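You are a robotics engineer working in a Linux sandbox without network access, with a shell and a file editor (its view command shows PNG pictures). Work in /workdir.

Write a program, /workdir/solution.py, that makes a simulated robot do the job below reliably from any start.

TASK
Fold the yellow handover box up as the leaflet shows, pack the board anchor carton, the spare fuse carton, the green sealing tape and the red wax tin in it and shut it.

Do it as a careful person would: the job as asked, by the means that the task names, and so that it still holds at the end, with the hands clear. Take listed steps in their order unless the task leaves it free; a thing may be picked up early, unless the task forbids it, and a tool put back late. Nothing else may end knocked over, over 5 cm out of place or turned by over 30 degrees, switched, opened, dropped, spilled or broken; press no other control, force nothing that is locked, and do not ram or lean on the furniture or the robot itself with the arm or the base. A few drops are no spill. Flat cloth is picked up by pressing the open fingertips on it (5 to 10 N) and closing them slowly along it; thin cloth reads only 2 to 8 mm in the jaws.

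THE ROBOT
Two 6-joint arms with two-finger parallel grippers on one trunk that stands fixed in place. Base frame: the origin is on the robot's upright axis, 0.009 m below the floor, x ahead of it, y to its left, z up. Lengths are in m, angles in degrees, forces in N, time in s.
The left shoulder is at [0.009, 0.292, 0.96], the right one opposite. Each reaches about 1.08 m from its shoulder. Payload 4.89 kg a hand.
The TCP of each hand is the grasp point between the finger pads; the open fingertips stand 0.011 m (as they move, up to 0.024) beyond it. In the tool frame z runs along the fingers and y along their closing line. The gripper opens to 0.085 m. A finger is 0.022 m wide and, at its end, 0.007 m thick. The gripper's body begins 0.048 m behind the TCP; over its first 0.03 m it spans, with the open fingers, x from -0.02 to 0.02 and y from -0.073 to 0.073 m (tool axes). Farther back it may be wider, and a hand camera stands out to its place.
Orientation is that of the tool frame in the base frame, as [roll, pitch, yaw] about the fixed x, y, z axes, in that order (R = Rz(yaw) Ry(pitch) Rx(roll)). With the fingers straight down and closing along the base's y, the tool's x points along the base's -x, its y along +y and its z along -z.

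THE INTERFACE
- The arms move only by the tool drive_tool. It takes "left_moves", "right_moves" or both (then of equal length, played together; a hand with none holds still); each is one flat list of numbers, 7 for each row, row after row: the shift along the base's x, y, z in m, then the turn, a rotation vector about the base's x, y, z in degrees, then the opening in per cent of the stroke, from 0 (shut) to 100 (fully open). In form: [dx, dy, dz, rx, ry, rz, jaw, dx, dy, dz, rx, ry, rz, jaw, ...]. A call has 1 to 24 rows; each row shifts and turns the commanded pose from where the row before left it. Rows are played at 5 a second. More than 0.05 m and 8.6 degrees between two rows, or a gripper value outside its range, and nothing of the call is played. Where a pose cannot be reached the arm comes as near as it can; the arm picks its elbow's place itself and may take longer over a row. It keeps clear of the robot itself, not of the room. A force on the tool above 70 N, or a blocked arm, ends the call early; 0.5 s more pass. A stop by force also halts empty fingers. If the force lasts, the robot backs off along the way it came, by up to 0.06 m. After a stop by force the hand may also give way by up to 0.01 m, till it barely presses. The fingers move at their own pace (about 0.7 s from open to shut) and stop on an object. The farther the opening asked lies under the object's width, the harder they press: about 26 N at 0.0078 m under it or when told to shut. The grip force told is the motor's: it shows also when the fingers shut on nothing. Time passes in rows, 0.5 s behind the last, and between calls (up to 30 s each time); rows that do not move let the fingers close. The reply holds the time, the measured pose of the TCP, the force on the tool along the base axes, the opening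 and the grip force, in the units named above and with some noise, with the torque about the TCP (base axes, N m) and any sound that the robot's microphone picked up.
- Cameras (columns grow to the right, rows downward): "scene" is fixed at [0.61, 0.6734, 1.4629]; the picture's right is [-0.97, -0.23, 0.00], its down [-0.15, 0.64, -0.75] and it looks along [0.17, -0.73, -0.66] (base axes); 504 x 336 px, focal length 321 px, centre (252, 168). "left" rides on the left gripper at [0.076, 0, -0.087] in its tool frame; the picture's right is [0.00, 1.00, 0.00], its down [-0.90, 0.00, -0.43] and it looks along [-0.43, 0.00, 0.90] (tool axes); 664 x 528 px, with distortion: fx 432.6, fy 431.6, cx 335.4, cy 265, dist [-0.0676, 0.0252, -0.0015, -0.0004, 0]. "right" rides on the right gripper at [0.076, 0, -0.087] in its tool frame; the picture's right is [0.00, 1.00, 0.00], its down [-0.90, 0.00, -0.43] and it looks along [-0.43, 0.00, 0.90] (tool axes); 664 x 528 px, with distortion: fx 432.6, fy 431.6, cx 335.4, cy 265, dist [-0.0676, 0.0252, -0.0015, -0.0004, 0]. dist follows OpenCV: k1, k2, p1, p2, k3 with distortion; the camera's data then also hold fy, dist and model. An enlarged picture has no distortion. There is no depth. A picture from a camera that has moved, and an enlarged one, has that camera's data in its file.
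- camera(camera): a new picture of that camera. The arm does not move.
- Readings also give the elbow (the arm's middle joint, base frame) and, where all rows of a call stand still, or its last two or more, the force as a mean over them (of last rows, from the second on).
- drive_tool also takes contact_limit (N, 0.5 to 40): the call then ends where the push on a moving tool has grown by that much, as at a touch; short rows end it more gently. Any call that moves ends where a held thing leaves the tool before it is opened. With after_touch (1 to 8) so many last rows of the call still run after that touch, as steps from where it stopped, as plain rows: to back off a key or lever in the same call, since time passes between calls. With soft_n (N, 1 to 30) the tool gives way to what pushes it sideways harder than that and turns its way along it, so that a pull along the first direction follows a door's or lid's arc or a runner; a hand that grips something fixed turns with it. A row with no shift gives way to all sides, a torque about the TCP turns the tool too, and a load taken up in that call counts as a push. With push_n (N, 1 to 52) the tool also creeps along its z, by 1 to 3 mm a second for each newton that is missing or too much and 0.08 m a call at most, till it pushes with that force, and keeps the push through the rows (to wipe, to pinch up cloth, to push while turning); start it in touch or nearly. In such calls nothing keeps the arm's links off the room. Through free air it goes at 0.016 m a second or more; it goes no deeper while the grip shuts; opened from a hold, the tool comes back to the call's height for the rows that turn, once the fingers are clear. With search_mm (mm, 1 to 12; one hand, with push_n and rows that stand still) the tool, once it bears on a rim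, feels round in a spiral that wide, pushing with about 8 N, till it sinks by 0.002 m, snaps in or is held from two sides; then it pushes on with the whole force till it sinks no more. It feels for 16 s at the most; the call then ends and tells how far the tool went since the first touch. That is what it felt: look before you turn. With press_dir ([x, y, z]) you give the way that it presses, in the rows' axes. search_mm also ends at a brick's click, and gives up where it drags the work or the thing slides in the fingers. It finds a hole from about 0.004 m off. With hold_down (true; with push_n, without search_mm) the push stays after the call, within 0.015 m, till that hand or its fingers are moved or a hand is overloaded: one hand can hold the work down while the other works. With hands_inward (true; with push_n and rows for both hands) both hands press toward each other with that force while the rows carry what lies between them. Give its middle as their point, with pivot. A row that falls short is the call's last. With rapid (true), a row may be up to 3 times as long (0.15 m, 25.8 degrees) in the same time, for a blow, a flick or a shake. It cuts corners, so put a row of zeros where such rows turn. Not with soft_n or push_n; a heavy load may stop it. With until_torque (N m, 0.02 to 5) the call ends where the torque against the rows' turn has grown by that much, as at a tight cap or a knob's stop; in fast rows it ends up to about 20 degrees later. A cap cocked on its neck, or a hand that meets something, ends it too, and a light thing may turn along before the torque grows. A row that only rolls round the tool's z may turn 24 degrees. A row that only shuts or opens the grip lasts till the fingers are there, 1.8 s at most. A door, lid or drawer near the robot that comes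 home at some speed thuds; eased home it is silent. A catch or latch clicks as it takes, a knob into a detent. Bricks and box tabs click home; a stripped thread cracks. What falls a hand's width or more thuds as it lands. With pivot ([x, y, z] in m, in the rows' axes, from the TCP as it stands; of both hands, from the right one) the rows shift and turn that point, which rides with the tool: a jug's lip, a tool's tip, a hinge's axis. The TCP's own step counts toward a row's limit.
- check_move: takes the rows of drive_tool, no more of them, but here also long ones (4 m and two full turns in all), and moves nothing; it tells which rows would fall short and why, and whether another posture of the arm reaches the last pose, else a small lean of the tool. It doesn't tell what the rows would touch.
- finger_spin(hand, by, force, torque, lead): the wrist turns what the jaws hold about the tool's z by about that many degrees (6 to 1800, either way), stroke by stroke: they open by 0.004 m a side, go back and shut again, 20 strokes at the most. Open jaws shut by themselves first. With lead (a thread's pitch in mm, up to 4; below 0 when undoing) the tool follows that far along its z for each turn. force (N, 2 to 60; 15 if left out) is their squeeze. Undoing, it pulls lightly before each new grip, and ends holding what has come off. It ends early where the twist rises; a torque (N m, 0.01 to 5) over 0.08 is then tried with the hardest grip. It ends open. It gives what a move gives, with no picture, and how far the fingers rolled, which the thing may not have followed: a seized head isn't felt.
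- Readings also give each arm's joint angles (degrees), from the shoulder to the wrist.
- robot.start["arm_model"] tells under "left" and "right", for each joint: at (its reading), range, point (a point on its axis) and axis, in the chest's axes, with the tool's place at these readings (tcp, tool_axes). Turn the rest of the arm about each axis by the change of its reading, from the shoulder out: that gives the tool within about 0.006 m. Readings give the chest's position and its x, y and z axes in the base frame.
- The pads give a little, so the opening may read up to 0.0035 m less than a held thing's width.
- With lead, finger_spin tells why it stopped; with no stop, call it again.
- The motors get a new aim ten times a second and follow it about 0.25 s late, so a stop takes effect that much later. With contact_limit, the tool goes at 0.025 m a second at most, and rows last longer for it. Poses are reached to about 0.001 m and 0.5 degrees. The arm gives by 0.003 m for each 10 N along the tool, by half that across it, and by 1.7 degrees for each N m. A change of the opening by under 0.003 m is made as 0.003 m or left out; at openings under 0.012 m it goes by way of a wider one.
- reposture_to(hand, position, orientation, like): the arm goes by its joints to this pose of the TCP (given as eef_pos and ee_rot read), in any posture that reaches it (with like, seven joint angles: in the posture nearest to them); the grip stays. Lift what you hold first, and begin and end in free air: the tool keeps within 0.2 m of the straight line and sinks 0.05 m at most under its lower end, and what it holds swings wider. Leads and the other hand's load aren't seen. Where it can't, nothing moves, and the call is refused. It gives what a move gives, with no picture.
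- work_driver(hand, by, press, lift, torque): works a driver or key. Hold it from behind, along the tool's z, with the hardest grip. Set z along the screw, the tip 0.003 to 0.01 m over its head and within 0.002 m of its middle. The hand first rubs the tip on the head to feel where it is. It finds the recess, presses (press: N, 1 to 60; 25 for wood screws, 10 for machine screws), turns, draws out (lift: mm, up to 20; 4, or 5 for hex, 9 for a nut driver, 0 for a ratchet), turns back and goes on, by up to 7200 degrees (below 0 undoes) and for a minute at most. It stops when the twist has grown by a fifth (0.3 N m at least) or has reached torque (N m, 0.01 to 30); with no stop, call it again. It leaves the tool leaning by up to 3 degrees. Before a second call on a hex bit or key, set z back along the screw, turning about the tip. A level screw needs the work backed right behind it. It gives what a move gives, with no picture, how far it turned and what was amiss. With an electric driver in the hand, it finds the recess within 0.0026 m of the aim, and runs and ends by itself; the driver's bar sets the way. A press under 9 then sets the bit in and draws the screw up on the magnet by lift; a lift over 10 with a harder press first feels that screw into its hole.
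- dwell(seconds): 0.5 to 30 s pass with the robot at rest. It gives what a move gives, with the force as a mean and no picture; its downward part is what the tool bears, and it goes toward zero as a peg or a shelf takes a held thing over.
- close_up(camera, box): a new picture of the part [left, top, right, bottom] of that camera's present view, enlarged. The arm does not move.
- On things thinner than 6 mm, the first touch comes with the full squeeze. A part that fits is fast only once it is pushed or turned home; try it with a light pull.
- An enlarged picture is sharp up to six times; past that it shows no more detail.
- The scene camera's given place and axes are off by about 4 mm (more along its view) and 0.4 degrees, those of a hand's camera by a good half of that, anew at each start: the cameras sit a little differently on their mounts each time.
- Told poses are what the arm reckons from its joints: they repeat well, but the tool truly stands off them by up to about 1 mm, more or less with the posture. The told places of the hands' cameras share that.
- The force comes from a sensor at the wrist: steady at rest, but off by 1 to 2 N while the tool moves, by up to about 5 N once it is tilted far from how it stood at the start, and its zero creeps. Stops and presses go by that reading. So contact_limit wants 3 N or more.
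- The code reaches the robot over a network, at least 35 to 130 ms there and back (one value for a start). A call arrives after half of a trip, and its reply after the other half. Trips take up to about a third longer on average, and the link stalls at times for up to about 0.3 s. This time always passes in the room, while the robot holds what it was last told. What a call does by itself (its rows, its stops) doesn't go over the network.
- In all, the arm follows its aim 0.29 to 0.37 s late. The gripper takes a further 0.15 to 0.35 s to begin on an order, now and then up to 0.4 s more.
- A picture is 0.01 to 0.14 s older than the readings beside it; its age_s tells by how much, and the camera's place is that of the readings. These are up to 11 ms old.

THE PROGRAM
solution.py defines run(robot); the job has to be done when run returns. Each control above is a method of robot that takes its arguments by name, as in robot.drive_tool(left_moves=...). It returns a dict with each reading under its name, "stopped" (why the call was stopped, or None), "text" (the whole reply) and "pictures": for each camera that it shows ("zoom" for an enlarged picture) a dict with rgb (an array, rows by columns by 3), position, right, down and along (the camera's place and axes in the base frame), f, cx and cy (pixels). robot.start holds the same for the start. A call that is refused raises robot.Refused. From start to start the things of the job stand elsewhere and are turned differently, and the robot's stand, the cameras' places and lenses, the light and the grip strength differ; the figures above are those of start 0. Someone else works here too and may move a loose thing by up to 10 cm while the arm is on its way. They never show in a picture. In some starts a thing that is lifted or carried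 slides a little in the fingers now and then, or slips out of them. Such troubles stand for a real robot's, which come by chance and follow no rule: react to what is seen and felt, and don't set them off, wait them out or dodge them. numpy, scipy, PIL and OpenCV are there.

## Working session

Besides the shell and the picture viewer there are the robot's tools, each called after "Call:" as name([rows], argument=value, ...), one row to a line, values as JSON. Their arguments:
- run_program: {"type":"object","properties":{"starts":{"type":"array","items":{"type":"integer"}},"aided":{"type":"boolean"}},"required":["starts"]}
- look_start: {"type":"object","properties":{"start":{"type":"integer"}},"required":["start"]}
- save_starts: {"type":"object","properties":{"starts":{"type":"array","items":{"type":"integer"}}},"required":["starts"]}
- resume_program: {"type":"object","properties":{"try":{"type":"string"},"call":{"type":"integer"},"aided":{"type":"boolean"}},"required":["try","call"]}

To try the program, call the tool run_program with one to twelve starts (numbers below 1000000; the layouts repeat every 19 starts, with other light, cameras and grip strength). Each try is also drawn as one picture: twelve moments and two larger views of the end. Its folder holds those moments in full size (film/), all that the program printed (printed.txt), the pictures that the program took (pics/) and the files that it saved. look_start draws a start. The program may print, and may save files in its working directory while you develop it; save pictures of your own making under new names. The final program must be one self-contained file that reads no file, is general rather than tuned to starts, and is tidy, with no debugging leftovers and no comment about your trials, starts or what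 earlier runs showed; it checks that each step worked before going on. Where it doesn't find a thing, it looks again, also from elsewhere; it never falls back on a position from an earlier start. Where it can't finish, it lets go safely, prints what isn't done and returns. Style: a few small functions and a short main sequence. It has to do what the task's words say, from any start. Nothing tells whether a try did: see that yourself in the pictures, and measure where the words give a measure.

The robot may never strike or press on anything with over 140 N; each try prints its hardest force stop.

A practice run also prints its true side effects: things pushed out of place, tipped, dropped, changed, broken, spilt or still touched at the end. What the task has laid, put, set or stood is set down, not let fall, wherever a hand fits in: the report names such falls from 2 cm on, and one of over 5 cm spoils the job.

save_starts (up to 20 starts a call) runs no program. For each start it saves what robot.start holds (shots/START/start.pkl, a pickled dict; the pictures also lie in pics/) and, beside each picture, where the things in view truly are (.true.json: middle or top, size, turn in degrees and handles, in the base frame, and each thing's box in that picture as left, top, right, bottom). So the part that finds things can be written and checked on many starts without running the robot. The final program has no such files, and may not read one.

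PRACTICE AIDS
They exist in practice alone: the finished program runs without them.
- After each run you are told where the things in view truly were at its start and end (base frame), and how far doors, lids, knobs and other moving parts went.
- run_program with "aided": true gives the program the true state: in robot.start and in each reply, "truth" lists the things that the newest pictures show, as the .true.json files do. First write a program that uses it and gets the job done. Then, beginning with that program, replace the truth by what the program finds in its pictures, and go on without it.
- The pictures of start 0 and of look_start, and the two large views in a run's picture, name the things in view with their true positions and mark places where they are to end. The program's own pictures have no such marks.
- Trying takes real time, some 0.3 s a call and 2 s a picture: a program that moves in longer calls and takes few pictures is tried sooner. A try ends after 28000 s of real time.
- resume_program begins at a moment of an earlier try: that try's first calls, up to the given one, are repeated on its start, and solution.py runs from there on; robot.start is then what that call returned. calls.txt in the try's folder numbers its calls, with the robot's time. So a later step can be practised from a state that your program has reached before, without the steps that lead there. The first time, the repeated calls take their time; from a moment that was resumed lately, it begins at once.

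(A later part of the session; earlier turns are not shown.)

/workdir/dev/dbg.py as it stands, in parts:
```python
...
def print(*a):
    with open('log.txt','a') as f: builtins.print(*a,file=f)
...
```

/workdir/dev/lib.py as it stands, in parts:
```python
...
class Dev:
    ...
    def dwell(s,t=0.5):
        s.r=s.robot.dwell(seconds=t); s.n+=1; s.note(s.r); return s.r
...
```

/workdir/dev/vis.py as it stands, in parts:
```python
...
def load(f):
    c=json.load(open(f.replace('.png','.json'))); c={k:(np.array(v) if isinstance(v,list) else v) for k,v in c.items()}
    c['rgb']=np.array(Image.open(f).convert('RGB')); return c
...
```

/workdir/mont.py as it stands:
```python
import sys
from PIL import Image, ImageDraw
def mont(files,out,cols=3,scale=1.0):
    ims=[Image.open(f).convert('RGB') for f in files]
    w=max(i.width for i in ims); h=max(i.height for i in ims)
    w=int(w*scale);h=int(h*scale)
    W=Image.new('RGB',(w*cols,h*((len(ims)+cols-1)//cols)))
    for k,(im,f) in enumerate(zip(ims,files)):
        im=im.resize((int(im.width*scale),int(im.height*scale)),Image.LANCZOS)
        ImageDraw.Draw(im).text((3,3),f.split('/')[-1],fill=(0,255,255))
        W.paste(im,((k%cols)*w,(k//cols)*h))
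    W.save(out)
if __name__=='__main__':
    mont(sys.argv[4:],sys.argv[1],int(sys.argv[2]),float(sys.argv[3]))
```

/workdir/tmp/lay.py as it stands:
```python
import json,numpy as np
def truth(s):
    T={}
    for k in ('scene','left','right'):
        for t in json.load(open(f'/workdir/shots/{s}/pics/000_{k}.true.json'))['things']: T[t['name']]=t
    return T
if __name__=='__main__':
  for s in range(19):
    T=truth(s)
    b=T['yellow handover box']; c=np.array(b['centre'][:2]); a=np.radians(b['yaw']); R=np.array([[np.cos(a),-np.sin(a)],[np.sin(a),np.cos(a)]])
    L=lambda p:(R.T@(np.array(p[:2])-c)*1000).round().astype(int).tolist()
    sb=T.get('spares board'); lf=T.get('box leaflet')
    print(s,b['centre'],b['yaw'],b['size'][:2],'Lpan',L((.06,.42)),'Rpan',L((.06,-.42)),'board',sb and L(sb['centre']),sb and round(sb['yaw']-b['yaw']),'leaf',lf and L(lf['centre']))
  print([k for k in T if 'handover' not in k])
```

View /workdir/tmp/m.png

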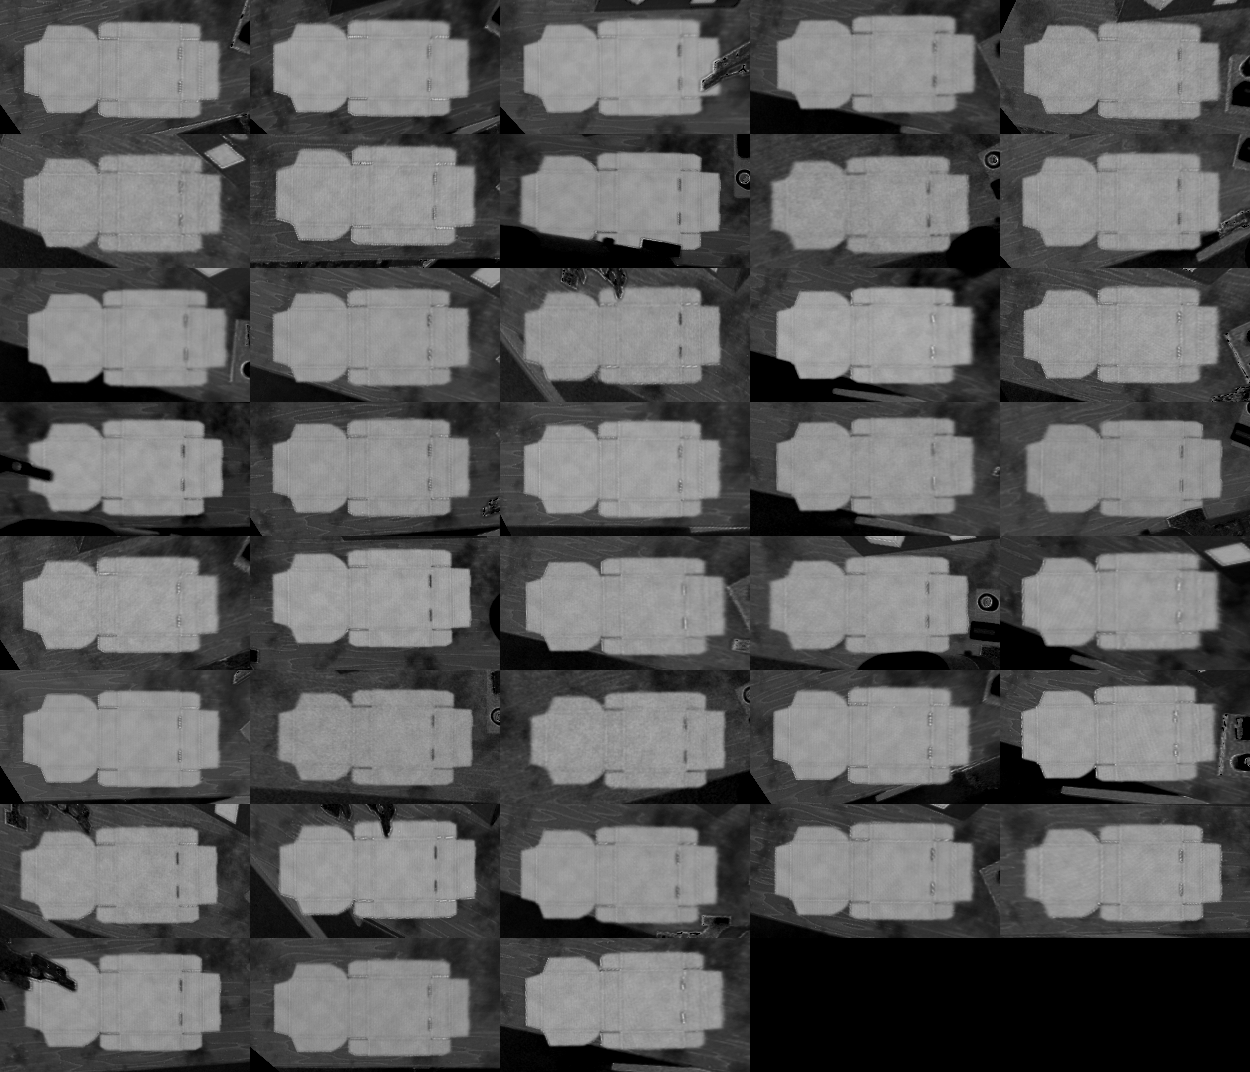

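```bash
cd /workdir && ls runs/002_start7/pics runs/003_start7/pics | head -40; python3 - <<'E'
import sys; sys.path[:0]=['tmp']
from lay import *
S={}
for s in range(38):
    for k,t in truth(s).items():
        if 'handover' not in k: S.setdefault(k,set()).add(tuple(t['size']))
print(S)
E
```

```text
runs/002_start7/pics:
000_left.json
000_left.png
000_right.json
000_right.png
000_scene.json
000_scene.png
001_zoom.json
001_zoom.png
002_zoom.json
002_zoom.png
003_zoom.json
003_zoom.png
004_zoom.json
004_zoom.png
005_zoom.json
005_zoom.png
006_zoom.json
006_zoom.png
007_zoom.json
007_zoom.png
008_zoom.json
008_zoom.png
009_zoom.json
009_zoom.png

runs/003_start7/pics:
000_left.json
000_left.png
000_right.json
000_right.png
000_scene.json
000_scene.png
002_left.json
002_left.png
003_zoom.json
003_zoom.png
004_zoom.json
004_zoom.png
005_zoom.json
{'board anchor carton': {(0.075, 0.046, 0.021)}, 'spare fuse carton': {(0.068, 0.042, 0.02)}, 'green sealing tape': {(0.05, 0.05, 0.019)}, 'red wax tin': {(0.052, 0.052, 0.02)}, 'spares board': {(0.19, 0.17, 0.012)}}
```

```bash
cd /workdir && python3 mont.py tmp/m.png 3 1.0 runs/002_start7/pics/00[1-6]_zoom.png
```

```text
(no output)
```

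View /workdir/tmp/m.png

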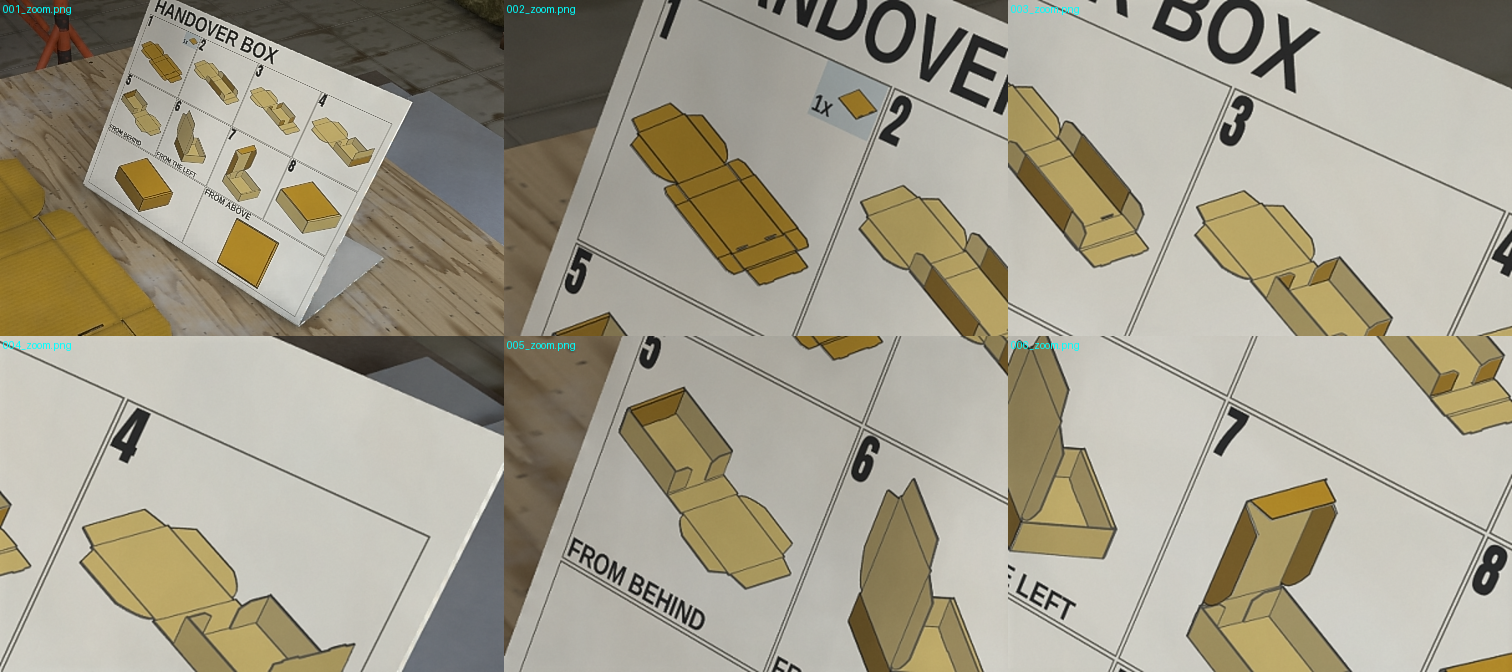

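```bash
cd /workdir
python3 - <<'E'
import sys; sys.path[:0]=['tmp']
from lay import *
for s in range(19):
    T=truth(s); T.update(truth(s+19)); out=[]
    for k in ('board anchor carton','spare fuse carton','green sealing tape','red wax tin'):
        if k not in T: out.append('?'); continue
        t=T[k]; d=np.array(t['centre'][:2])-(.06,-.42); a=(t['yaw']-np.degrees(np.arctan2(d[1],d[0]))+90)%180-90
        out.append('%.0f'%(1000*np.hypot(*d))+(' a%.0f'%a if 'carton' in k else ''))
    print(s,out, truth(s)['yellow handover box']['centre']==truth(s+19)['yellow handover box']['centre'])
E
cut -c1-170 runs/034_start7/log.txt | grep -n "" | sed -n '18,42p'
```

```text
0 ['685 a38', '680 a55', '745', '614'] False
1 ['815 a25', '776 a40', '858', '729'] False
2 ['883 a-1', '984 a-1', '884', '983'] False
3 ['929 a-70', '814 a-68', '851', '895'] False
4 ['771 a66', '825 a81', '851', '741'] False
5 ['864 a-14', '753 a-3', '852', '767'] False
6 ['768 a-73', '885 a-63', '849', '807'] True
7 ['835 a-9', '946 a-7', '848', '934'] False
8 ['692 a82', '776 a-84', '778', '690'] False
9 ['822 a28', '793 a43', '871', '739'] False
10 ['775 a-17', '895 a-15', '800', '873'] False
11 ['828 a43', '848 a40', '770', '901'] False
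12 ['754 a39', '784 a35', '701', '832'] False
13 ['809 a78', '751 a75', '725', '832'] False
14 ['826 a-63', '703 a-61', '753', '782'] False
15 ['935 a-21', '815 a-12', '912', '842'] False
16 ['905 a13', '841 a26', '933', '809'] False
17 ['919 a-15', '806 a-4', '906', '821'] False
18 ['845 a62', '891 a77', '924', '808'] False
18:302 L -0.0,160.1,202.2 g2.8 F -0.2,0.5,2.8 | 0,0,1 y0.0 t0 l=79 lf=46 
19:303 wait | 0,0,1 y0.0 t0 
20:304 L -0.4,37.9,242.6 g3.2 F -2.7,2.4,-1.2 | 0,0,1 y0.0 t0 bw=79 iw=96 lbe=89 lf=30 rbe=89 wt=83 the right wrist leant on something, up to 4 N
21:305 wait | 0,0,1 y0.0 t0 bw=81
22:306 L 0.3,141.2,233.5 g30.0 F -0.3,-1.2,0.9 | 0,0,1 y0.0 t0 lbe=85 l=42 lf=50 rbe=85 the right wrist leant on something, up to 4 N
23:307 L -0.2,99.8,277.0 g30.0 F 0.3,-0.9,0.8 | 0,0,1 y0.0 t0 bw=39 
24:308 L -0.2,299.8,330.8 g85.2 F 0.1,-0.4,0.2 | 0,0,1 y0.0 t0  
25:309 R 0.7,-10.0,4.1 g0.0 F 0.5,-0.3,3.5 | 0,0,1 y0.0 t0  
26:310 R 1.2,-10.2,111.9 g0.0 F 0.4,-0.9,0.8 | -1,1,1 y0.0 t0  
27:311 wait | -1,1,1 y0.0 t0 
28:312 R -40.3,-230.1,150.0 g85.2 F -0.7,0.8,0.5 | -1,1,1 y0.0 t0  
29:313 snap | -1,1,1 y0.0 t0 
30:== checkpoint back 313
31:316 snap | -1,1,1 y0.0 t0 
32:317 wait | -0,0,1 y0.0 t0 
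33:318 R 196.0,-277.1,51.7 g67.2 F 0.9,-0.7,0.7 | -0,0,1 y0.0 t0  
34:319 R 195.9,-277.2,21.1 g67.2 F 0.7,-0.5,0.2 | -0,0,1 y0.0 t0  
35:320 R 196.5,-277.2,17.6 g51.2 F 0.4,-0.5,0.4 | -0,0,1 y0.0 t0  
36:19.6
37:321 R -44.3,37.4,82.3 g51.2 F 0.5,-1.2,-0.7 | -0,0,1 y0.0 t0  
38:322 R -43.9,37.4,18.7 g51.2 F 0.9,0.0,0.2 | -0,0,1 y0.0 t0  
39:323 R -44.0,37.3,8.8 g51.2 F 0.1,-0.2,1.3 | -0,0,1 y0.0 t0  stopped in row 8 (right hand): touch
40:324 R -44.4,37.4,10.6 g60.0 F -0.1,-0.8,0.8 | -0,0,1 y0.0 t0  
41:325 R -44.5,37.2,110.6 g60.0 F 0.5,0.0,-0.9 | -0,0,1 y0.0 t0  
42:326 wait | -0,0,1 y0.0 t0 
```

```bash
cd /workdir && python3 - <<'E'
import sys; sys.path[:0]=['tmp']
from lay import *
for s in range(19):
    print(s,*[(truth(k)['yellow handover box']['centre'],truth(k)['yellow handover box']['yaw']) for k in (s,s+19)])
E
```

```text
0 ([0.763, -0.014, 0.755], -22.0) ([0.763, -0.014, 0.743], -22.0)
1 ([0.822, 0.123, 0.743], -19.0) ([0.822, 0.123, 0.75], -19.0)
2 ([0.821, 0.29, 0.738], 2.0) ([0.821, 0.29, 0.737], 2.0)
3 ([0.778, 0.196, 0.75], 13.0) ([0.778, 0.196, 0.756], 13.0)
4 ([0.793, 0.205, 0.751], 9.0) ([0.793, 0.205, 0.756], 9.0)
5 ([0.765, 0.382, 0.755], 29.0) ([0.765, 0.382, 0.74], 29.0)
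6 ([0.728, 0.342, 0.755], 6.0) ([0.728, 0.342, 0.755], 6.0)
7 ([0.736, 0.188, 0.739], 10.0) ([0.736, 0.188, 0.75], 10.0)
8 ([0.783, 0.084, 0.755], -18.0) ([0.783, 0.084, 0.751], -18.0)
9 ([0.735, 0.304, 0.746], -16.0) ([0.735, 0.304, 0.75], -16.0)
10 ([0.832, 0.186, 0.739], 10.0) ([0.832, 0.186, 0.753], 10.0)
11 ([0.766, 0.308, 0.748], 20.0) ([0.766, 0.308, 0.738], 20.0)
12 ([0.778, 0.253, 0.75], 24.0) ([0.778, 0.253, 0.743], 24.0)
13 ([0.797, 0.029, 0.741], 1.0) ([0.797, 0.029, 0.744], 1.0)
14 ([0.825, -0.033, 0.746], 5.0) ([0.825, -0.033, 0.75], 5.0)
15 ([0.78, 0.358, 0.752], 8.0) ([0.78, 0.358, 0.753], 8.0)
16 ([0.734, 0.382, 0.746], 1.0) ([0.734, 0.382, 0.751], 1.0)
17 ([0.81, 0.142, 0.749], -11.0) ([0.81, 0.142, 0.755], -11.0)
18 ([0.713, 0.386, 0.753], 20.0) ([0.713, 0.386, 0.751], 20.0)
```

```bash
cd /workdir && mkdir -p old && cp -r dev old/dev1 && cat > dev/core.py <<'E'
"""Folds the handover box as its leaflet shows, packs the four spares and shuts the lid.

Lengths are in millimetres and angles in degrees. The work frame rides on the box: it starts on the
table under the middle of the box's floor, with x away from the robot, y toward the lid and z up.
"""
import re

import cv2
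import numpy as np
from scipy.ndimage import map_coordinates
from scipy.optimize import least_squares
from scipy.spatial.transform import Rotation

X, Y, Z = np.eye(3)
HANDS = ("left", "right")
ARM_AXIS = {"left": np.array([60.0, 420, 0]), "right": np.array([60.0, -420, 0])}
REACH = 920
TABLE_GUESS = 745.0

CARD = 2.8
HALF_X, HALF_Y, EAR_Y, WING_X = 91.5, 96.5, 93.2, 87.0
WALL, WALL_TOP, LID, FLAP = 53.2, 6.7, 183.0, 43.3
FRONT_HINGE = np.array([0, -HALF_Y, CARD / 2])
BACK_HINGE = np.array([0, HALF_Y, CARD / 2])
SIDES = {1: "far", -1: "near"}
ENDS = {1: "back", -1: "front"}


class Failed(Exception):
    pass


# ---------------------------------------------------------------- moving

def unit(v):
    return np.asarray(v, float) / np.linalg.norm(v)


def sin(deg):
    return np.sin(np.radians(deg))


def cos(deg):
    return np.cos(np.radians(deg))


def turn(axis, deg):
    return Rotation.from_rotvec(unit(axis) * deg, degrees=True).as_matrix()


def pointing(camera_side, lean_to=X, lean=0.0):
    """Tool axes: fingers down, the camera on the given side, then the wrist leaning toward lean_to."""
    x = unit(camera_side)
    return turn(np.cross(Z, lean_to), lean) @ np.column_stack([x, np.cross(-Z, x), -Z])


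def finger_length(gap):
    return np.interp(gap, [0, 8, 21, 32, 43, 54, 64, 75, 85], [24.3, 24.6, 24.3, 23.6, 22.4, 20.6, 18.3, 15.1, 11.3])


def pose(point, axes, gap=0.0, finger=None):
    """Way point that puts the fingertips' middle, or the pad edge of the finger on that side, at point."""
    tcp = np.asarray(point, float) - finger_length(gap) * axes[:, 2]
    if finger is not None:
        tcp = tcp - np.sign(axes[:, 1] @ finger) * axes[:, 1] * gap / 2
    return tcp, axes, gap


def frame(figures):
    return np.array([figures["x"], figures["y"], figures["z"]]), turn(Z, figures["yaw"])


class Rig:
    """The two hands, driven in the work frame, and what is known of the box and of the cameras' mounts."""

    def __init__(self, robot):
        self.robot = robot
        self.known = {"x": 0.0, "y": 0.0, "z": TABLE_GUESS, "yaw": 0.0}
        self.reading = robot.dwell(seconds=0.5)
        self.aim = {hand: self.measured(hand) for hand in HANDS}
        self.heard = ""

    def local(self, point):
        origin, axes = frame(self.known)
        return (point - origin) @ axes

    def world(self, point):
        origin, axes = frame(self.known)
        return origin + point @ axes.T

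    def measured(self, hand):
        axes = Rotation.from_euler("xyz", self.reading[hand + "_ee_rot"], degrees=True).as_matrix()
        return np.array(self.reading[hand + "_eef_pos"]) * 1000, axes, min(85, self.gap(hand))

    def gap(self, hand):
        return self.reading[hand + "_opening"] * 1000

    def force(self, hand):
        return self.reading[hand + "_contact_force"] @ frame(self.known)[1]

    def standing(self, hand, by=(0, 0, 0)):
        """The way point where the hand really is, shifted."""
        tcp, axes, gap = self.measured(hand)
        return self.local(tcp) + by, frame(self.known)[1].T @ axes, gap

    def shifted(self, hand, by=(0, 0, 0), gap=None):
        """The way point that the hand was last sent to, shifted."""
        tcp, axes, old_gap = self.aim[hand]
        return self.local(tcp) + by, frame(self.known)[1].T @ axes, old_gap if gap is None else gap

    def tip(self, hand, finger=None):
        tcp, axes, gap = self.standing(hand)
        return tcp - pose((0, 0, 0), axes, gap, finger)[0]

    def wait(self, seconds):
        self.reading = self.robot.dwell(seconds=seconds)
        self.heard += " ".join(re.findall(r"heard: (.*)", self.reading["text"]))

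    def rows(self, hand, path, step):
        rows, aims = [], []
        p0, r0, g0 = self.aim[hand]
        for tcp, axes, gap in path:
            p1, r1 = self.world(tcp), frame(self.known)[1] @ axes
            spin = Rotation.from_matrix(r1 @ r0.T).as_rotvec(degrees=True)
            n = int(max(np.linalg.norm(p1 - p0) / step, np.linalg.norm(spin) / 8)) + 1
            for share in np.arange(1, n + 1) / n:
                g = g0 + (gap - g0) * share
                rows.append([*(p1 - p0) / n / 1000, *spin / n, np.clip(g / 0.85, 0, 100)])
                aims.append((p0 + (p1 - p0) * share, Rotation.from_rotvec(spin * share, degrees=True).as_matrix() @ r0, g))
            p0, r0, g0 = p1, r1, gap
        return rows, aims

    def move(self, hand, *path, step=30, **options):
        """Drives through the way points; False if a touch or a lost load ended the move early."""
        rows, aims = self.rows(hand, path, step)
        for i in range(0, len(rows), 24):
            self.reading = self.robot.drive_tool(**{hand + "_moves": np.ravel(rows[i:i + 24]).tolist()}, **options)
            self.aim[hand] = aims[i:i + 24][-1]
            text, stopped = self.reading["text"], self.reading["stopped"]
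            self.heard += " ".join(re.findall(r"heard: (.*)", text))
            short = re.findall(r"short by ([\d.]+) m and ([\d.]+) deg", text)
            for each in HANDS if stopped else [hand] if short else []:
                self.aim[each] = (*self.measured(each)[:2], self.aim[each][2])
            if any(float(way) > 0.004 or float(angle) > 6 for way, angle in short):
                raise Failed(f"the {hand} hand does not reach")
            if stopped and "contact_limit" not in options and "left the tool" not in text:
                raise Failed(f"the {hand} hand was stopped")
            if stopped:
                return False
        return True

    def travel(self, hand, goal):
        """From free air to the goal, over the higher of the two, the camera passing on the robot's side."""
        self.wait(0.5)
        self.aim[hand] = (*self.measured(hand)[:2], self.aim[hand][2])
        start = self.shifted(hand)
        height = max(start[0][2], goal[0][2])
        path = [(np.append(tcp[:2], height), axes, gap) for tcp, axes, gap in (start, goal)]
        headings = [np.degrees(np.arctan2(-axes[1, 0], -axes[0, 0])) for _, axes, _ in path]
        if abs(headings[1] - headings[0]) > 120:
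            path.insert(1, ((path[0][0] + path[1][0]) / 2, pointing(turn(Z, np.mean(headings)) @ -X), goal[2]))
        self.move(hand, *path, goal)

    def set_gap(self, hand, gap):
        self.move(hand, *[self.shifted(hand, gap=gap)] * 3)

E
cat > dev/see.py <<'E'
# ---------------------------------------------------------------- seeing

def prism(outline, height):
    """Points along the lower and the upper rim of a flat solid."""
    corners = np.array(outline, float)
    edges = zip(corners, np.roll(corners, -1, axis=0))
    rim = np.vstack([np.linspace(a, b, int(np.linalg.norm(b - a) / 7) + 1, endpoint=False) for a, b in edges])
    return np.vstack([np.insert(rim, 2, z, axis=1) for z in (0, height)])


def band(start, end, half, end_half=None):
    return [(-half, start), (half, start), (end_half or half, end), (-(end_half or half), end)]


def blank_panels():
    """For each panel of the flat blank: the panel it hangs on, the way to its hinge, and its rims."""
    panels = {"floor": (None, X, band(-96.5, 96.5, 91.5)),
              "front": ("floor", -96.5 * Y, band(-96.5, -149.6, 91.5)),
              "wall top": ("front", -149.6 * Y, band(-149.6, -156.3, 85)),
              "inner wall": ("wall top", -156.3 * Y, band(-156.3, -207, 85)),
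              "back": ("floor", 96.5 * Y, band(96.5, 149.7, 91.5)),
              "lid": ("back", 149.7 * Y, band(149.7, 332.7, 87)),
              "flap": ("lid", 332.7 * Y, band(332.7, 376, 82, 70))}
    side = np.array([(91.5, -93.2), (143.5, -93.2), (143.5, 93.2), (91.5, 93.2)])
    ear = np.array([(95, 93.2), (142, 93.2), (142, 137), (130, 152), (95, 152)])
    wing = np.array([(87, 157), (95, 158), (103, 164), (113, 175), (123, 190), (129, 205), (129, 308), (87, 325)])
    for s, where in SIDES.items():
        panels[f"{where} side"] = ("floor", s * HALF_X * X, side * (s, 1))
        panels[f"{where} wing"] = ("lid", s * WING_X * X, wing * (s, 1))
        for e, end in ENDS.items():
            panels[f"{where} {end} ear"] = (f"{where} side", e * EAR_Y * Y, ear * (s, e))
    return {name: (parent, hinge, prism(outline, CARD)) for name, (parent, hinge, outline) in panels.items()}


PANELS = blank_panels()


def box_shape(figures):
    """The rims of all panels in the robot's frame, for the box's place and the angles of its creases."""
    frames, solids = {None: frame(figures)}, []
    for name, (parent, hinge, rims) in PANELS.items():
        origin, axes = frames[parent]
        if figures.get(name):
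            bent = axes @ turn((hinge[1], -hinge[0], 0), figures[name])
            origin, axes = origin + (axes - bent) @ (hinge + CARD / 2 * Z), bent
        frames[name] = origin, axes
        solids.append(origin + rims @ axes.T)
    return solids


def sample(image, pixels, outside=0.0):
    return map_coordinates(image, [pixels[..., 1], pixels[..., 0]], output=float, order=1, cval=outside)


def cleaned(mask, size=3):
    kernel = np.ones((size, size), np.uint8)
    return cv2.morphologyEx(cv2.morphologyEx(mask.astype(np.uint8), cv2.MORPH_OPEN, kernel), cv2.MORPH_CLOSE, kernel)


class View:
    """One picture, with the way from each pixel to the edge of the thing sought, at first the yellow card."""

    def __init__(self, camera, picture):
        self.camera, self.picture = camera, picture
        self.rgb = cv2.GaussianBlur(np.asarray(picture["rgb"], np.float32), (3, 3), 0.6)
        red, green, blue = self.rgb.transpose(2, 0, 1)
        self.yellow = (np.minimum(red, green) - blue) / (np.maximum(red, green) + 8)
        self.dark = cleaned((self.rgb.max(axis=2) < 60) & (self.yellow < 0.37), 5)
        self.seek(cleaned(self.yellow > 0.37), self.dark | cleaned(self.yellow < 0.05, 5))

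    def seek(self, mask, hidden):
        self.mask, self.hidden = mask, cv2.dilate(hidden, np.ones((7, 7), np.uint8))
        way = cv2.distanceTransform(1 - mask, cv2.DIST_L2, 5) - cv2.distanceTransform(mask, cv2.DIST_L2, 5)
        self.way_to_edge = cv2.GaussianBlur(way + mask - 0.5, (5, 5), 1.0)

    def eye(self, figures):
        """The camera's place and axes, with the error of its mount taken out."""
        axes = np.column_stack([unit(self.picture[k]) for k in ("right", "down", "along")])
        error = [figures.get((self.camera, i), 0.0) for i in range(6)]
        place = 1000 * np.asarray(self.picture["position"]) + axes @ error[:3]
        return place, axes @ Rotation.from_rotvec(error[3:], degrees=True).as_matrix()

    def pixels(self, figures, points):
        place, axes = self.eye(figures)
        seen = (points - place) @ axes
        u, v = (seen[..., i] / np.maximum(seen[..., 2], 1) for i in (0, 1))
        k1, k2, p1, p2, k3 = self.picture.get("dist", np.zeros(5))
        r = np.minimum(u * u + v * v, 1.5)
        scale = 1 + k1 * r + k2 * r ** 2 + k3 * r ** 3 + 2 * p1 * v + 2 * p2 * u
        column = self.picture["cx"] + self.picture["f"] * (u * scale + p2 * r)
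        row = self.picture["cy"] + self.picture.get("fy", self.picture["f"]) * (v * scale + p1 * r)
        return np.stack([column, row], axis=-1) - 0.5

    def misses(self, figures, solids):
        return sample(self.way_to_edge, self.pixels(figures, np.vstack(solids)))

    def on_outline(self, figures, solids):
        """Which rim points make up the solids' outline, as far as this picture shows it."""
        rims = [self.pixels(figures, solid) for solid in solids]
        covered = np.zeros_like(self.mask)
        for rim in rims:
            cv2.fillConvexPoly(covered, cv2.convexHull(np.clip(rim, -3000, 3000).round().astype(np.int32)), 1)
        inside = cv2.erode(cv2.dilate(covered, np.ones((5, 5), np.uint8)), np.ones((7, 7), np.uint8))
        return sample(inside | self.hidden, np.vstack(rims), outside=1) < 0.7


def take_view(rig, camera):
    rig.wait(0.5)
    return View(camera, rig.robot.camera(camera=camera)["pictures"][camera])


def fit(figures, shape, views, spreads):
    """Adjusts the figures named in spreads to lay the shape's outline on the edges seen; gives the share that fits."""
    def misses(change):
        figures.update(zip(spreads, start + change * spread))
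        solids = shape(figures)
        return np.concatenate([view.misses(figures, solids) for view in views])

    start, spread = np.array([(figures.get(name, 0.0), spreads[name]) for name in spreads]).T
    change = np.zeros(len(spreads))
    for gate in (30, 20, 12, 7, 4, 3):
        outline = np.concatenate([view.on_outline(figures, shape(figures)) for view in views])
        near = outline & (abs(misses(change)) < gate)
        change = least_squares(lambda c: np.append(misses(c)[near] / gate, c / 3), change, loss="soft_l1", f_scale=0.3,
                               max_nfev=12).x
        close = abs(misses(change)) < 2.5
    return (outline & close).sum() / max(outline.sum(), 1)


def search(figures, views, way, angle):
    """Moves the box's place, by up to that way and angle, to where its panels cover the most yellow."""
    steps = np.arange(-way, way + 1, 10.0)
    shifts = np.stack(np.meshgrid(steps, steps, 0), axis=-1).reshape(-1, 3)
    found = []
    for yaw in figures["yaw"] + np.arange(-angle, angle + 1, 5):
        solids = box_shape({**figures, "yaw": yaw})
        points = np.vstack([0.9 * solid + 0.1 * solid.mean(axis=0) for solid in solids])[::5] + shifts[:, None]
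        cover = sum(sample(np.maximum(view.mask, 0.6 * view.hidden), view.pixels(figures, points), 0.6) for view in views)
        score = cover.mean(axis=1)
        found.append((score.max(), yaw, *shifts[score.argmax()]))
    _, yaw, dx, dy, _ = max(found)
    figures.update(x=figures["x"] + dx, y=figures["y"] + dy, yaw=yaw)


def blobs(view, figures, mask, middle, way, cell):
    """The patches of a mask, laid on the level plane through middle, as outlines; the largest first."""
    steps = np.arange(-way, way, cell)
    grid = middle + np.stack(np.meshgrid(steps, steps, 0), axis=-1)[:, :, 0]
    flat = cleaned(sample(mask, view.pixels(figures, grid)) > 0.5)
    outlines = cv2.findContours(flat, cv2.RETR_EXTERNAL, cv2.CHAIN_APPROX_SIMPLE)[0]
    outlines = [np.float32(outline[:, 0] * cell - way + middle[:2]) for outline in outlines]
    return sorted(outlines, key=cv2.contourArea, reverse=True)


def spot_blank(figures, view):
    """Finds the flat blank in one picture, knowing nothing of its place."""
    patches = blobs(view, figures, view.mask, np.array([700, 0, TABLE_GUESS]), 900, 5)
    if not patches:
        return False
    x, y = cv2.minAreaRect(patches[0])[0]
    figures.update(x=x, y=y - 85, z=TABLE_GUESS, yaw=0.0)
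    search(figures, [view], 150, 55)
    return fit(figures, box_shape, [view], {"x": 20, "y": 20, "z": 10, "yaw": 5}) > 0.7

E
cat > tmp/t1.py <<'E'
import sys,time,pickle; sys.path[:0]=['tmp']
from lay import truth
exec(open('dev/core.py').read()+open('dev/see.py').read())
for s in range(38):
    st=pickle.load(open(f'shots/{s}/start.pkl','rb')); b=truth(s)['yellow handover box']
    t=time.time(); v=View('scene',st['pictures']['scene']); f={}; ok=spot_blank(f,v)
    q=fit(f,box_shape,[v],{'x':1})
    print(s,ok,'%.2f'%q,(frame(f)[0]-1000*np.array(b['centre'])).round(),round(f['yaw']-b['yaw'],1),'%.1fs'%(time.time()-t),end=' | ')
print({k:v for k,v in st['pictures']['left'].items() if k!='rgb'})
E
python3 tmp/t1.py
```

```text
0 True 1.00 [-6.  4. -4.] -0.5 0.7s | 1 True 1.00 [-1.  4. -3.] 0.0 0.6s | 2 True 1.00 [-1.  4. -1.] 0.8 0.7s | 3 True 1.00 [10. -5.  2.] 0.4 0.6s | 4 True 1.00 [-10.   1.  -3.] -0.7 0.7s | 5 True 1.00 [-7.  1.  6.] -0.4 0.7s | 6 True 1.00 [-1.  3. 16.] -0.6 0.7s | 7 True 1.00 [-3. -2.  4.] -0.8 0.7s | 8 True 1.00 [-8. 11. -4.] 0.5 0.7s | 9 True 1.00 [-5. 10.  9.] -0.0 0.7s | 10 True 1.00 [-7. -8.  7.] -0.1 0.7s | 11 True 1.00 [-9.  3.  1.] 0.3 0.6s | 12 True 1.00 [-2.  0. -1.] 0.4 0.7s | 13 True 1.00 [-1. -7. -4.] -0.5 0.7s | 14 True 1.00 [ 1.  4. -3.] -0.3 0.7s | 15 True 1.00 [  8.   1. -12.] -0.3 0.8s | 16 True 1.00 [2. 7. 4.] 0.4 0.7s | 17 True 1.00 [-1.  4.  3.] 0.2 0.7s | 18 True 1.00 [10. -2. -1.] 0.2 0.7s | 19 True 1.00 [ 0. -3. -3.] -0.2 0.7s | 20 True 1.00 [-1.  5. -4.] 0.4 0.7s | 21 True 1.00 [10. -6. 12.] 0.2 0.7s | 22 True 1.00 [-9. -0.  7.] 0.0 0.9s | 23 True 1.00 [-7.  2.  6.] 0.1 0.7s | 24 True 1.00 [ 2.  8. -3.] 0.4 0.7s | 25 True 1.00 [-7.  5.  0.] -0.3 0.7s | 26 True 1.00 [  1.  -1. -12.] -0.4 0.7s | 27 True 1.00 [-13.  -8.  -8.]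 0.2 0.7s | 28 True 1.00 [2. 6. 2.] -0.4 0.7s | 29 True 1.00 [ 12.   3. -12.] 0.6 0.7s | 30 True 1.00 [-15.   4.  -1.] 0.3 0.7s | 31 True 1.00 [  7. -14.   3.] 0.3 0.7s | 32 True 1.00 [-11.  11.  -2.] -0.5 0.7s | 33 True 1.00 [-2.  1.  6.] -0.3 0.7s | 34 True 1.00 [-6. -6.  0.] 0.1 0.7s | 35 True 0.97 [ 8. -0. -3.] 0.1 0.8s | 36 True 1.00 [-5.  2. -6.] 0.2 0.6s | 37 True 1.00 [12.  5.  4.] 0.6 0.7s | {'position': array([0.4844, 0.3496, 1.1675]), 'right': array([0.0016, 1.    , 0.0017]), 'down': array([ 0.9029, -0.0021,  0.4297]), 'along': array([ 4.297e-01,  8.000e-04, -9.029e-01]), 'f': 432.6, 'cx': 335.4, 'cy': 265.0, 'fy': 431.6, 'dist': array([-0.0676,  0.0252, -0.0015, -0.0004,  0.    ]), 'model': 'radial', 'age_s': 0.032}
```

```bash
cd /workdir && python3 - <<'E'
import sys; sys.path[:0]=['tmp']
from lay import *
T=truth(0)
for k in list(T)[:3]: print(T[k])
print(list(T))
E
cat runs/034_start7/printed.txt | tail -20 | cut -c1-300
```

```text
{'name': 'yellow handover box', 'centre': [0.763, -0.014, 0.755], 'size': [0.183, 0.193, 0.003], 'yaw': -22.0, 'tilt': 0, 'foot_top_z': [0.754, 0.757], 'box': [562, 281, 676, 440]}
{'name': 'board anchor carton', 'centre': [0.739, -0.327, 0.776], 'size': [0.075, 0.046, 0.021], 'yaw': 46.0, 'tilt': 0, 'foot_top_z': [0.766, 0.787], 'box': [377, 331, 453, 400]}
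{'name': 'yellow handover box inside', 'top': [0.764, -0.012, 0.757], 'size': [0.156, 0.156], 'yaw': -22.0}
['yellow handover box', 'board anchor carton', 'yellow handover box inside', 'spare fuse carton', 'green sealing tape', 'red wax tin', 'yellow handover box left side', 'yellow handover box left back ear', 'yellow handover box left front ear', 'spares board', 'yellow handover box back wall', 'yellow handover box front wall', 'yellow handover box left lid wing', 'yellow handover box wall top', 'yellow handover box inner wall']
```

```bash
cd /workdir && sed -n '/^def run/,$p' runs/025_start7/solution.py; sed -n '/^def run/,$p' runs/032_start7/solution.py; cut -c1-150 runs/025_start7/log.txt | sed -n '1,42p'; grep -l "drag" dev/*.py runs/*/solution.py
```

```text
def run(robot):
    rig=begin(robot); h='left'
    for s in (-1,1):
        out=s*X; axes=pointing(Y,out,6); hinge=np.array([s*HALF_X,45,CARD/2])
        def at(a,r=44): return pose(swing(hinge,out,r,a,CARD/2),axes,85,out)
        rig.move(h,pose(hinge+50*out+90*Z,axes,85,out),at(50))
        rig.move(h,*[at(a) for a in np.linspace(70,178,12)],step=12); rig.wait(4)
        rig.move(h,*[at(a) for a in np.linspace(178,70,10)],pose(hinge+20*out+90*Z,axes,85,out),step=15)
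    checkpoint(rig,'sides')
    for s,g in ((1,30),(-1,24)):
        snap(rig); fold_ear(rig,'left',s,1,pointing(Y,Y,5),g)
    snap(rig); stand_by(rig,'left'); let_go(rig,'right')
    hold_down(rig,'right',(0,-185),pointing(-X,-Y,30),25); snap(rig); true_frame(rig)
    for s in (1,-1):
        fold_ear(rig,'left',s,-1,pointing(Y,Y,3 if s>0 else 12),28); snap(rig)
    stand_by(rig,'left'); let_go(rig,'right'); stand_by(rig,'right'); snap(rig); true_frame(rig)
    hold_down(rig,'left',(0,-40),pointing(-X,Y,40)); keep(rig,'left'); snap(rig)
    checkpoint(rig,'ears')

def run(robot):
    rig=begin(robot); h='right'; snap(rig); true_frame(rig)
    A=pointing(-X); p=np.array([0,-93.2,32])
    rig.move(h,pose(p+60*Z,A,35),pose(p,A,35)); rig.move(h,*[pose(p,A,0)]*4)
    rig.move(h,rig.shifted(h,(-40,-110,0)),step=12); rig.move(h,*[rig.shifted(h,gap=35)]*3); rig.move(h,rig.shifted(h,100*Z))
    rig.origin=rig.origin+rig.axes@(-40,-110,0)
    stand_by(rig,h); rig.move('left',pose((-150,330,150),pointing(-X),85)); snap(rig,(0,100,0),300); true_frame(rig)
    checkpoint(rig,'pulled')
    d=turn(Z,30)@-X
    hold_down(rig,h,(-15,200),pointing(-Y,d,35)); keep(rig,h); snap(rig,(0,150,30),200)
    for s in (1,-1):
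        fold_panel(rig,'left',Y,(s*WING_X,290),s*X,42,172)
    fold_panel(rig,'left',-X,(0,LID_START+LID_LENGTH),Y,43.3,100)
    rig.move('left',pose((-50,430,150),pointing(-X),85))
    let_go(rig,h); hold_down(rig,h,(0,-10),pointing(-Y,d,25)); keep(rig,h);  snap(rig,(0,100,0),300); true_frame(rig)
    checkpoint(rig,'wings')
    crease_back(rig); rig.move('left',pose((0,300,330),pointing(-X),85)); let_go(rig,h); stand_by(rig,h); snap(rig,(0,100,0),300)
    checkpoint(rig,'back')

61 L -79.4,45.7,39.3 g85.2 F -0.4,-0.1,0.6 | -0,-1,1 y0.0 t0 lbe=-14 lfe=-15 ls=76 rbe=-19 rfe=-19 rs=77 
62 L -8.4,45.4,18.2 g86.0 F -9.1,-0.3,18.8 | -0,-1,1 y0.0 t0 lbe=-75 lfe=-75 ls=161 
63 wait | -0,-1,1 y0.0 t0 lbe=-79 lfe=-79
64 L -70.2,45.6,96.8 g85.2 F -0.1,-0.2,0.2 | -0,-1,1 y0.0 t0 lbe=-43 lfe=-43 ls=94 
65 L 78.0,45.0,40.0 g85.2 F 0.1,-0.4,0.8 | -0,-1,1 y0.0 t0  
66 L 10.3,45.1,19.9 g86.8 F 8.6,2.5,16.2 | -0,-1,1 y0.0 t0 rbe=-61 rfe=-61 rs=157 
67 wait | -0,-1,1 y0.0 t0 rbe=-77 rfe=-77 rs=161
68 L 67.7,45.0,97.2 g85.2 F 0.4,-0.6,-0.1 | -0,-1,1 y0.0 t0 rbe=-42 rfe=-42 rs=93 
== checkpoint sides 68
70 snap | -0,-1,1 y0.0 t0 
71 L 156.3,122.1,17.2 g0.0 F 0.5,-0.3,1.0 | -0,-1,1 y0.0 t0  
72 L 97.1,95.2,28.1 g69.2 F 2.0,1.2,5.2 | -4,-3,4 y1.0 t1 bw=-6 fw=1 rbe=18 rs=113 stops so far: 1, the hardest at 70 N | stopped in row 19 (right han
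```

```bash
cd /workdir && grep -h "hold_down(rig,'right',(0,-50)" -B2 runs/02[2-4]_start7/solution.py | head; grep -h "hold_down(rig" runs/02[2-4]_start7/solution.py | sort | uniq; for r in 022 023; do cut -c1-130 runs/${r}_start7/log.txt | sed -n '1,26p'; done
```

```text
    hold_down(rig,'left',(0,-55),pointing(-X,Y,40)); snap(rig,(0,-140,20),100)
def hold_down(rig, hand, point, axes, force=40):
3 snap | -0,0,1 y0.0 t0 
5 L 1.1,-54.6,5.4 g0.0 F 1.3,0.9,1.5 | -0,0,1 y0.0 t0  stopped in row 9 (left hand): touch
10 snap | -0,0,1 y0.0 t0 
lat lean4 press6 level -0.1 found 1.2 z0 -0.2 F -7,1,3: [2.0 slip -0.4 N6] [6.9 slip -1.2 N6] [17.1 slip -1.8 N6] [17.2 slip -1.7 
lat lean4 press10 level -0.4 found 0.9 z0 -0.3 F -12,-0,4: [1.7 slip -1.8 N9] [6.1 slip -2.2 N9] [15.4 slip -2.5 N10] [15.5 slip -
lat lean7 press6 level -0.2 found -0.1 z0 -0.2 F -8,1,3: [2.3 slip -0.6 N7] [6.9 slip -1.0 N6] [16.2 slip -3.0 N6] [16.5 slip -3.0
lat lean7 press10 level 0.1 found -0.1 z0 0.0 F -10,0,4: [1.7 slip -1.7 N10] [6.9 slip -2.3 N10] [16.8 slip -3.7 N9] [16.8 slip -3
lat lean7 press14 level 0.1 found -0.6 z0 -0.3 F -15,-1,3: [1.7 slip -1.6 N12] [6.6 slip -2.1 N12] [17.1 slip -3.2 N12] [17.1 slip
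lat lean15 press10 level 0.5 found -2.3 z0 0.6 F -9,0,3: [2.4 slip -1.8 N9] [7.9 slip -2.3 N10] [17.7 slip -3.9 N9] [17.7 slip -4.
end lean4 press6 level -0.2 found 1.7 z0 -0.3 F -4,-7,0: [3.8 slip -2.0 N6] [9.6 slip -1.8 N6] [21.0 slip -1.7 N6] [21.0 slip -1.7
end lean4 press10 level -0.1 found 1.3 z0 -0.1 F -1,-11,-1: [4.2 slip -0.8 N10] [10.5 slip -0.9 N10] [21.2 slip -0.5 N10] [21.2 sl
end lean7 press6 level 0.1 found 1.3 z0 0.2 F -0,-8,-1: [4.9 slip -0.6 N8] [10.8 slip -0.6 N8] [22.8 slip -0.3 N8] [22.8 slip -0.3
end lean7 press10 level 0.1 found 0.9 z0 1.4 F -2,-11,1: [5.2 slip -1.8 N11] [11.1 slip -1.8 N11] [22.6 slip -1.6 N11] [22.7 slip 
end lean7 press14 level 0.0 found 0.7 z0 0.9 F -1,-15,-1: [5.3 slip -1.4 N16] [11.2 slip -1.4 N17] [22.2 slip -1.0 N13] [22.3 slip
end lean15 press10 level 1.2 found -2.7 z0 3.7 F 0,-1,2: [6.3 slip 2.6 N0] [11.8 slip 8.1 N-0] [22.6 slip 18.9 N0] [22.4 slip 18.7
61 L -79.0,30.7,39.7 g85.2 F 0.0,-0.3,0.8 | -0,-1,1 y0.0 t0 lbe=-14 lfe=-15 ls=76 rbe=-19 rfe=-19 rs=77 
62 L -51.1,31.0,51.0 g85.2 F -1.5,-0.9,0.1 | -0,-1,1 y0.0 t0 ls=90 
63 L -35.4,30.9,48.7 g85.2 F -2.0,-1.1,-0.1 | -0,-1,1 y0.0 t0 ls=109 
64 L -28.9,31.0,46.4 g85.2 F -2.2,0.4,1.3 | -0,-1,1 y0.0 t0 ls=117 
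65 L -21.7,30.9,42.4 g85.2 F -2.6,0.9,2.0 | -0,-1,1 y0.0 t0 ls=127 
66 L -16.2,31.0,37.5 g85.2 F -1.3,-0.6,3.9 | -0,-1,1 y0.0 t0 ls=136 
67 L -12.3,30.9,32.8 g85.2 F -3.1,0.3,6.8 | -0,-1,1 y0.0 t0 lbe=-20 lfe=-20 ls=143 
68 L -9.6,30.8,28.8 g85.6 F -5.4,0.5,13.0 | -0,-1,1 y0.0 t0 lbe=-34 lfe=-34 ls=149 
69 L -6.6,30.9,21.0 g85.6 F -5.2,0.4,13.6 | -0,-1,1 y0.0 t0 lbe=-69 lfe=-69 ls=159 
70 L -8.3,30.9,17.2 g86.4 F -11.8,2.5,22.5 | -0,-1,1 y0.0 t0 lbe=-79 lfe=-79 ls=161 
71 L -6.2,30.9,17.5 g86.0 F -14.6,3.1,29.6 | -0,-1,1 y0.0 t0  
72 L -5.8,30.9,17.0 g86.0 F -17.3,3.3,35.4 | -0,-1,1 y0.0 t0 ls=162 
73 L -6.6,30.7,15.9 g86.4 F -21.3,4.9,41.0 | -0,-1,1 y0.0 t0  
74 L -7.1,30.8,15.0 g86.4 F -25.7,4.9,48.5 | -0,-1,1 y0.0 t0  
75 L -7.5,30.7,14.0 g86.8 F -30.5,6.7,55.0 | -0,-1,1 y0.0 t0 ls=163 
77 snap | -0,-1,1 y0.0 t0 
78 L -72.0,30.9,44.9 g85.2 F 0.4,-0.3,0.3 | 1,-1,1 y0.0 t0 lbe=-44 lfe=-44 ls=96 
79 snap | 1,-1,1 y0.0 t0 
```

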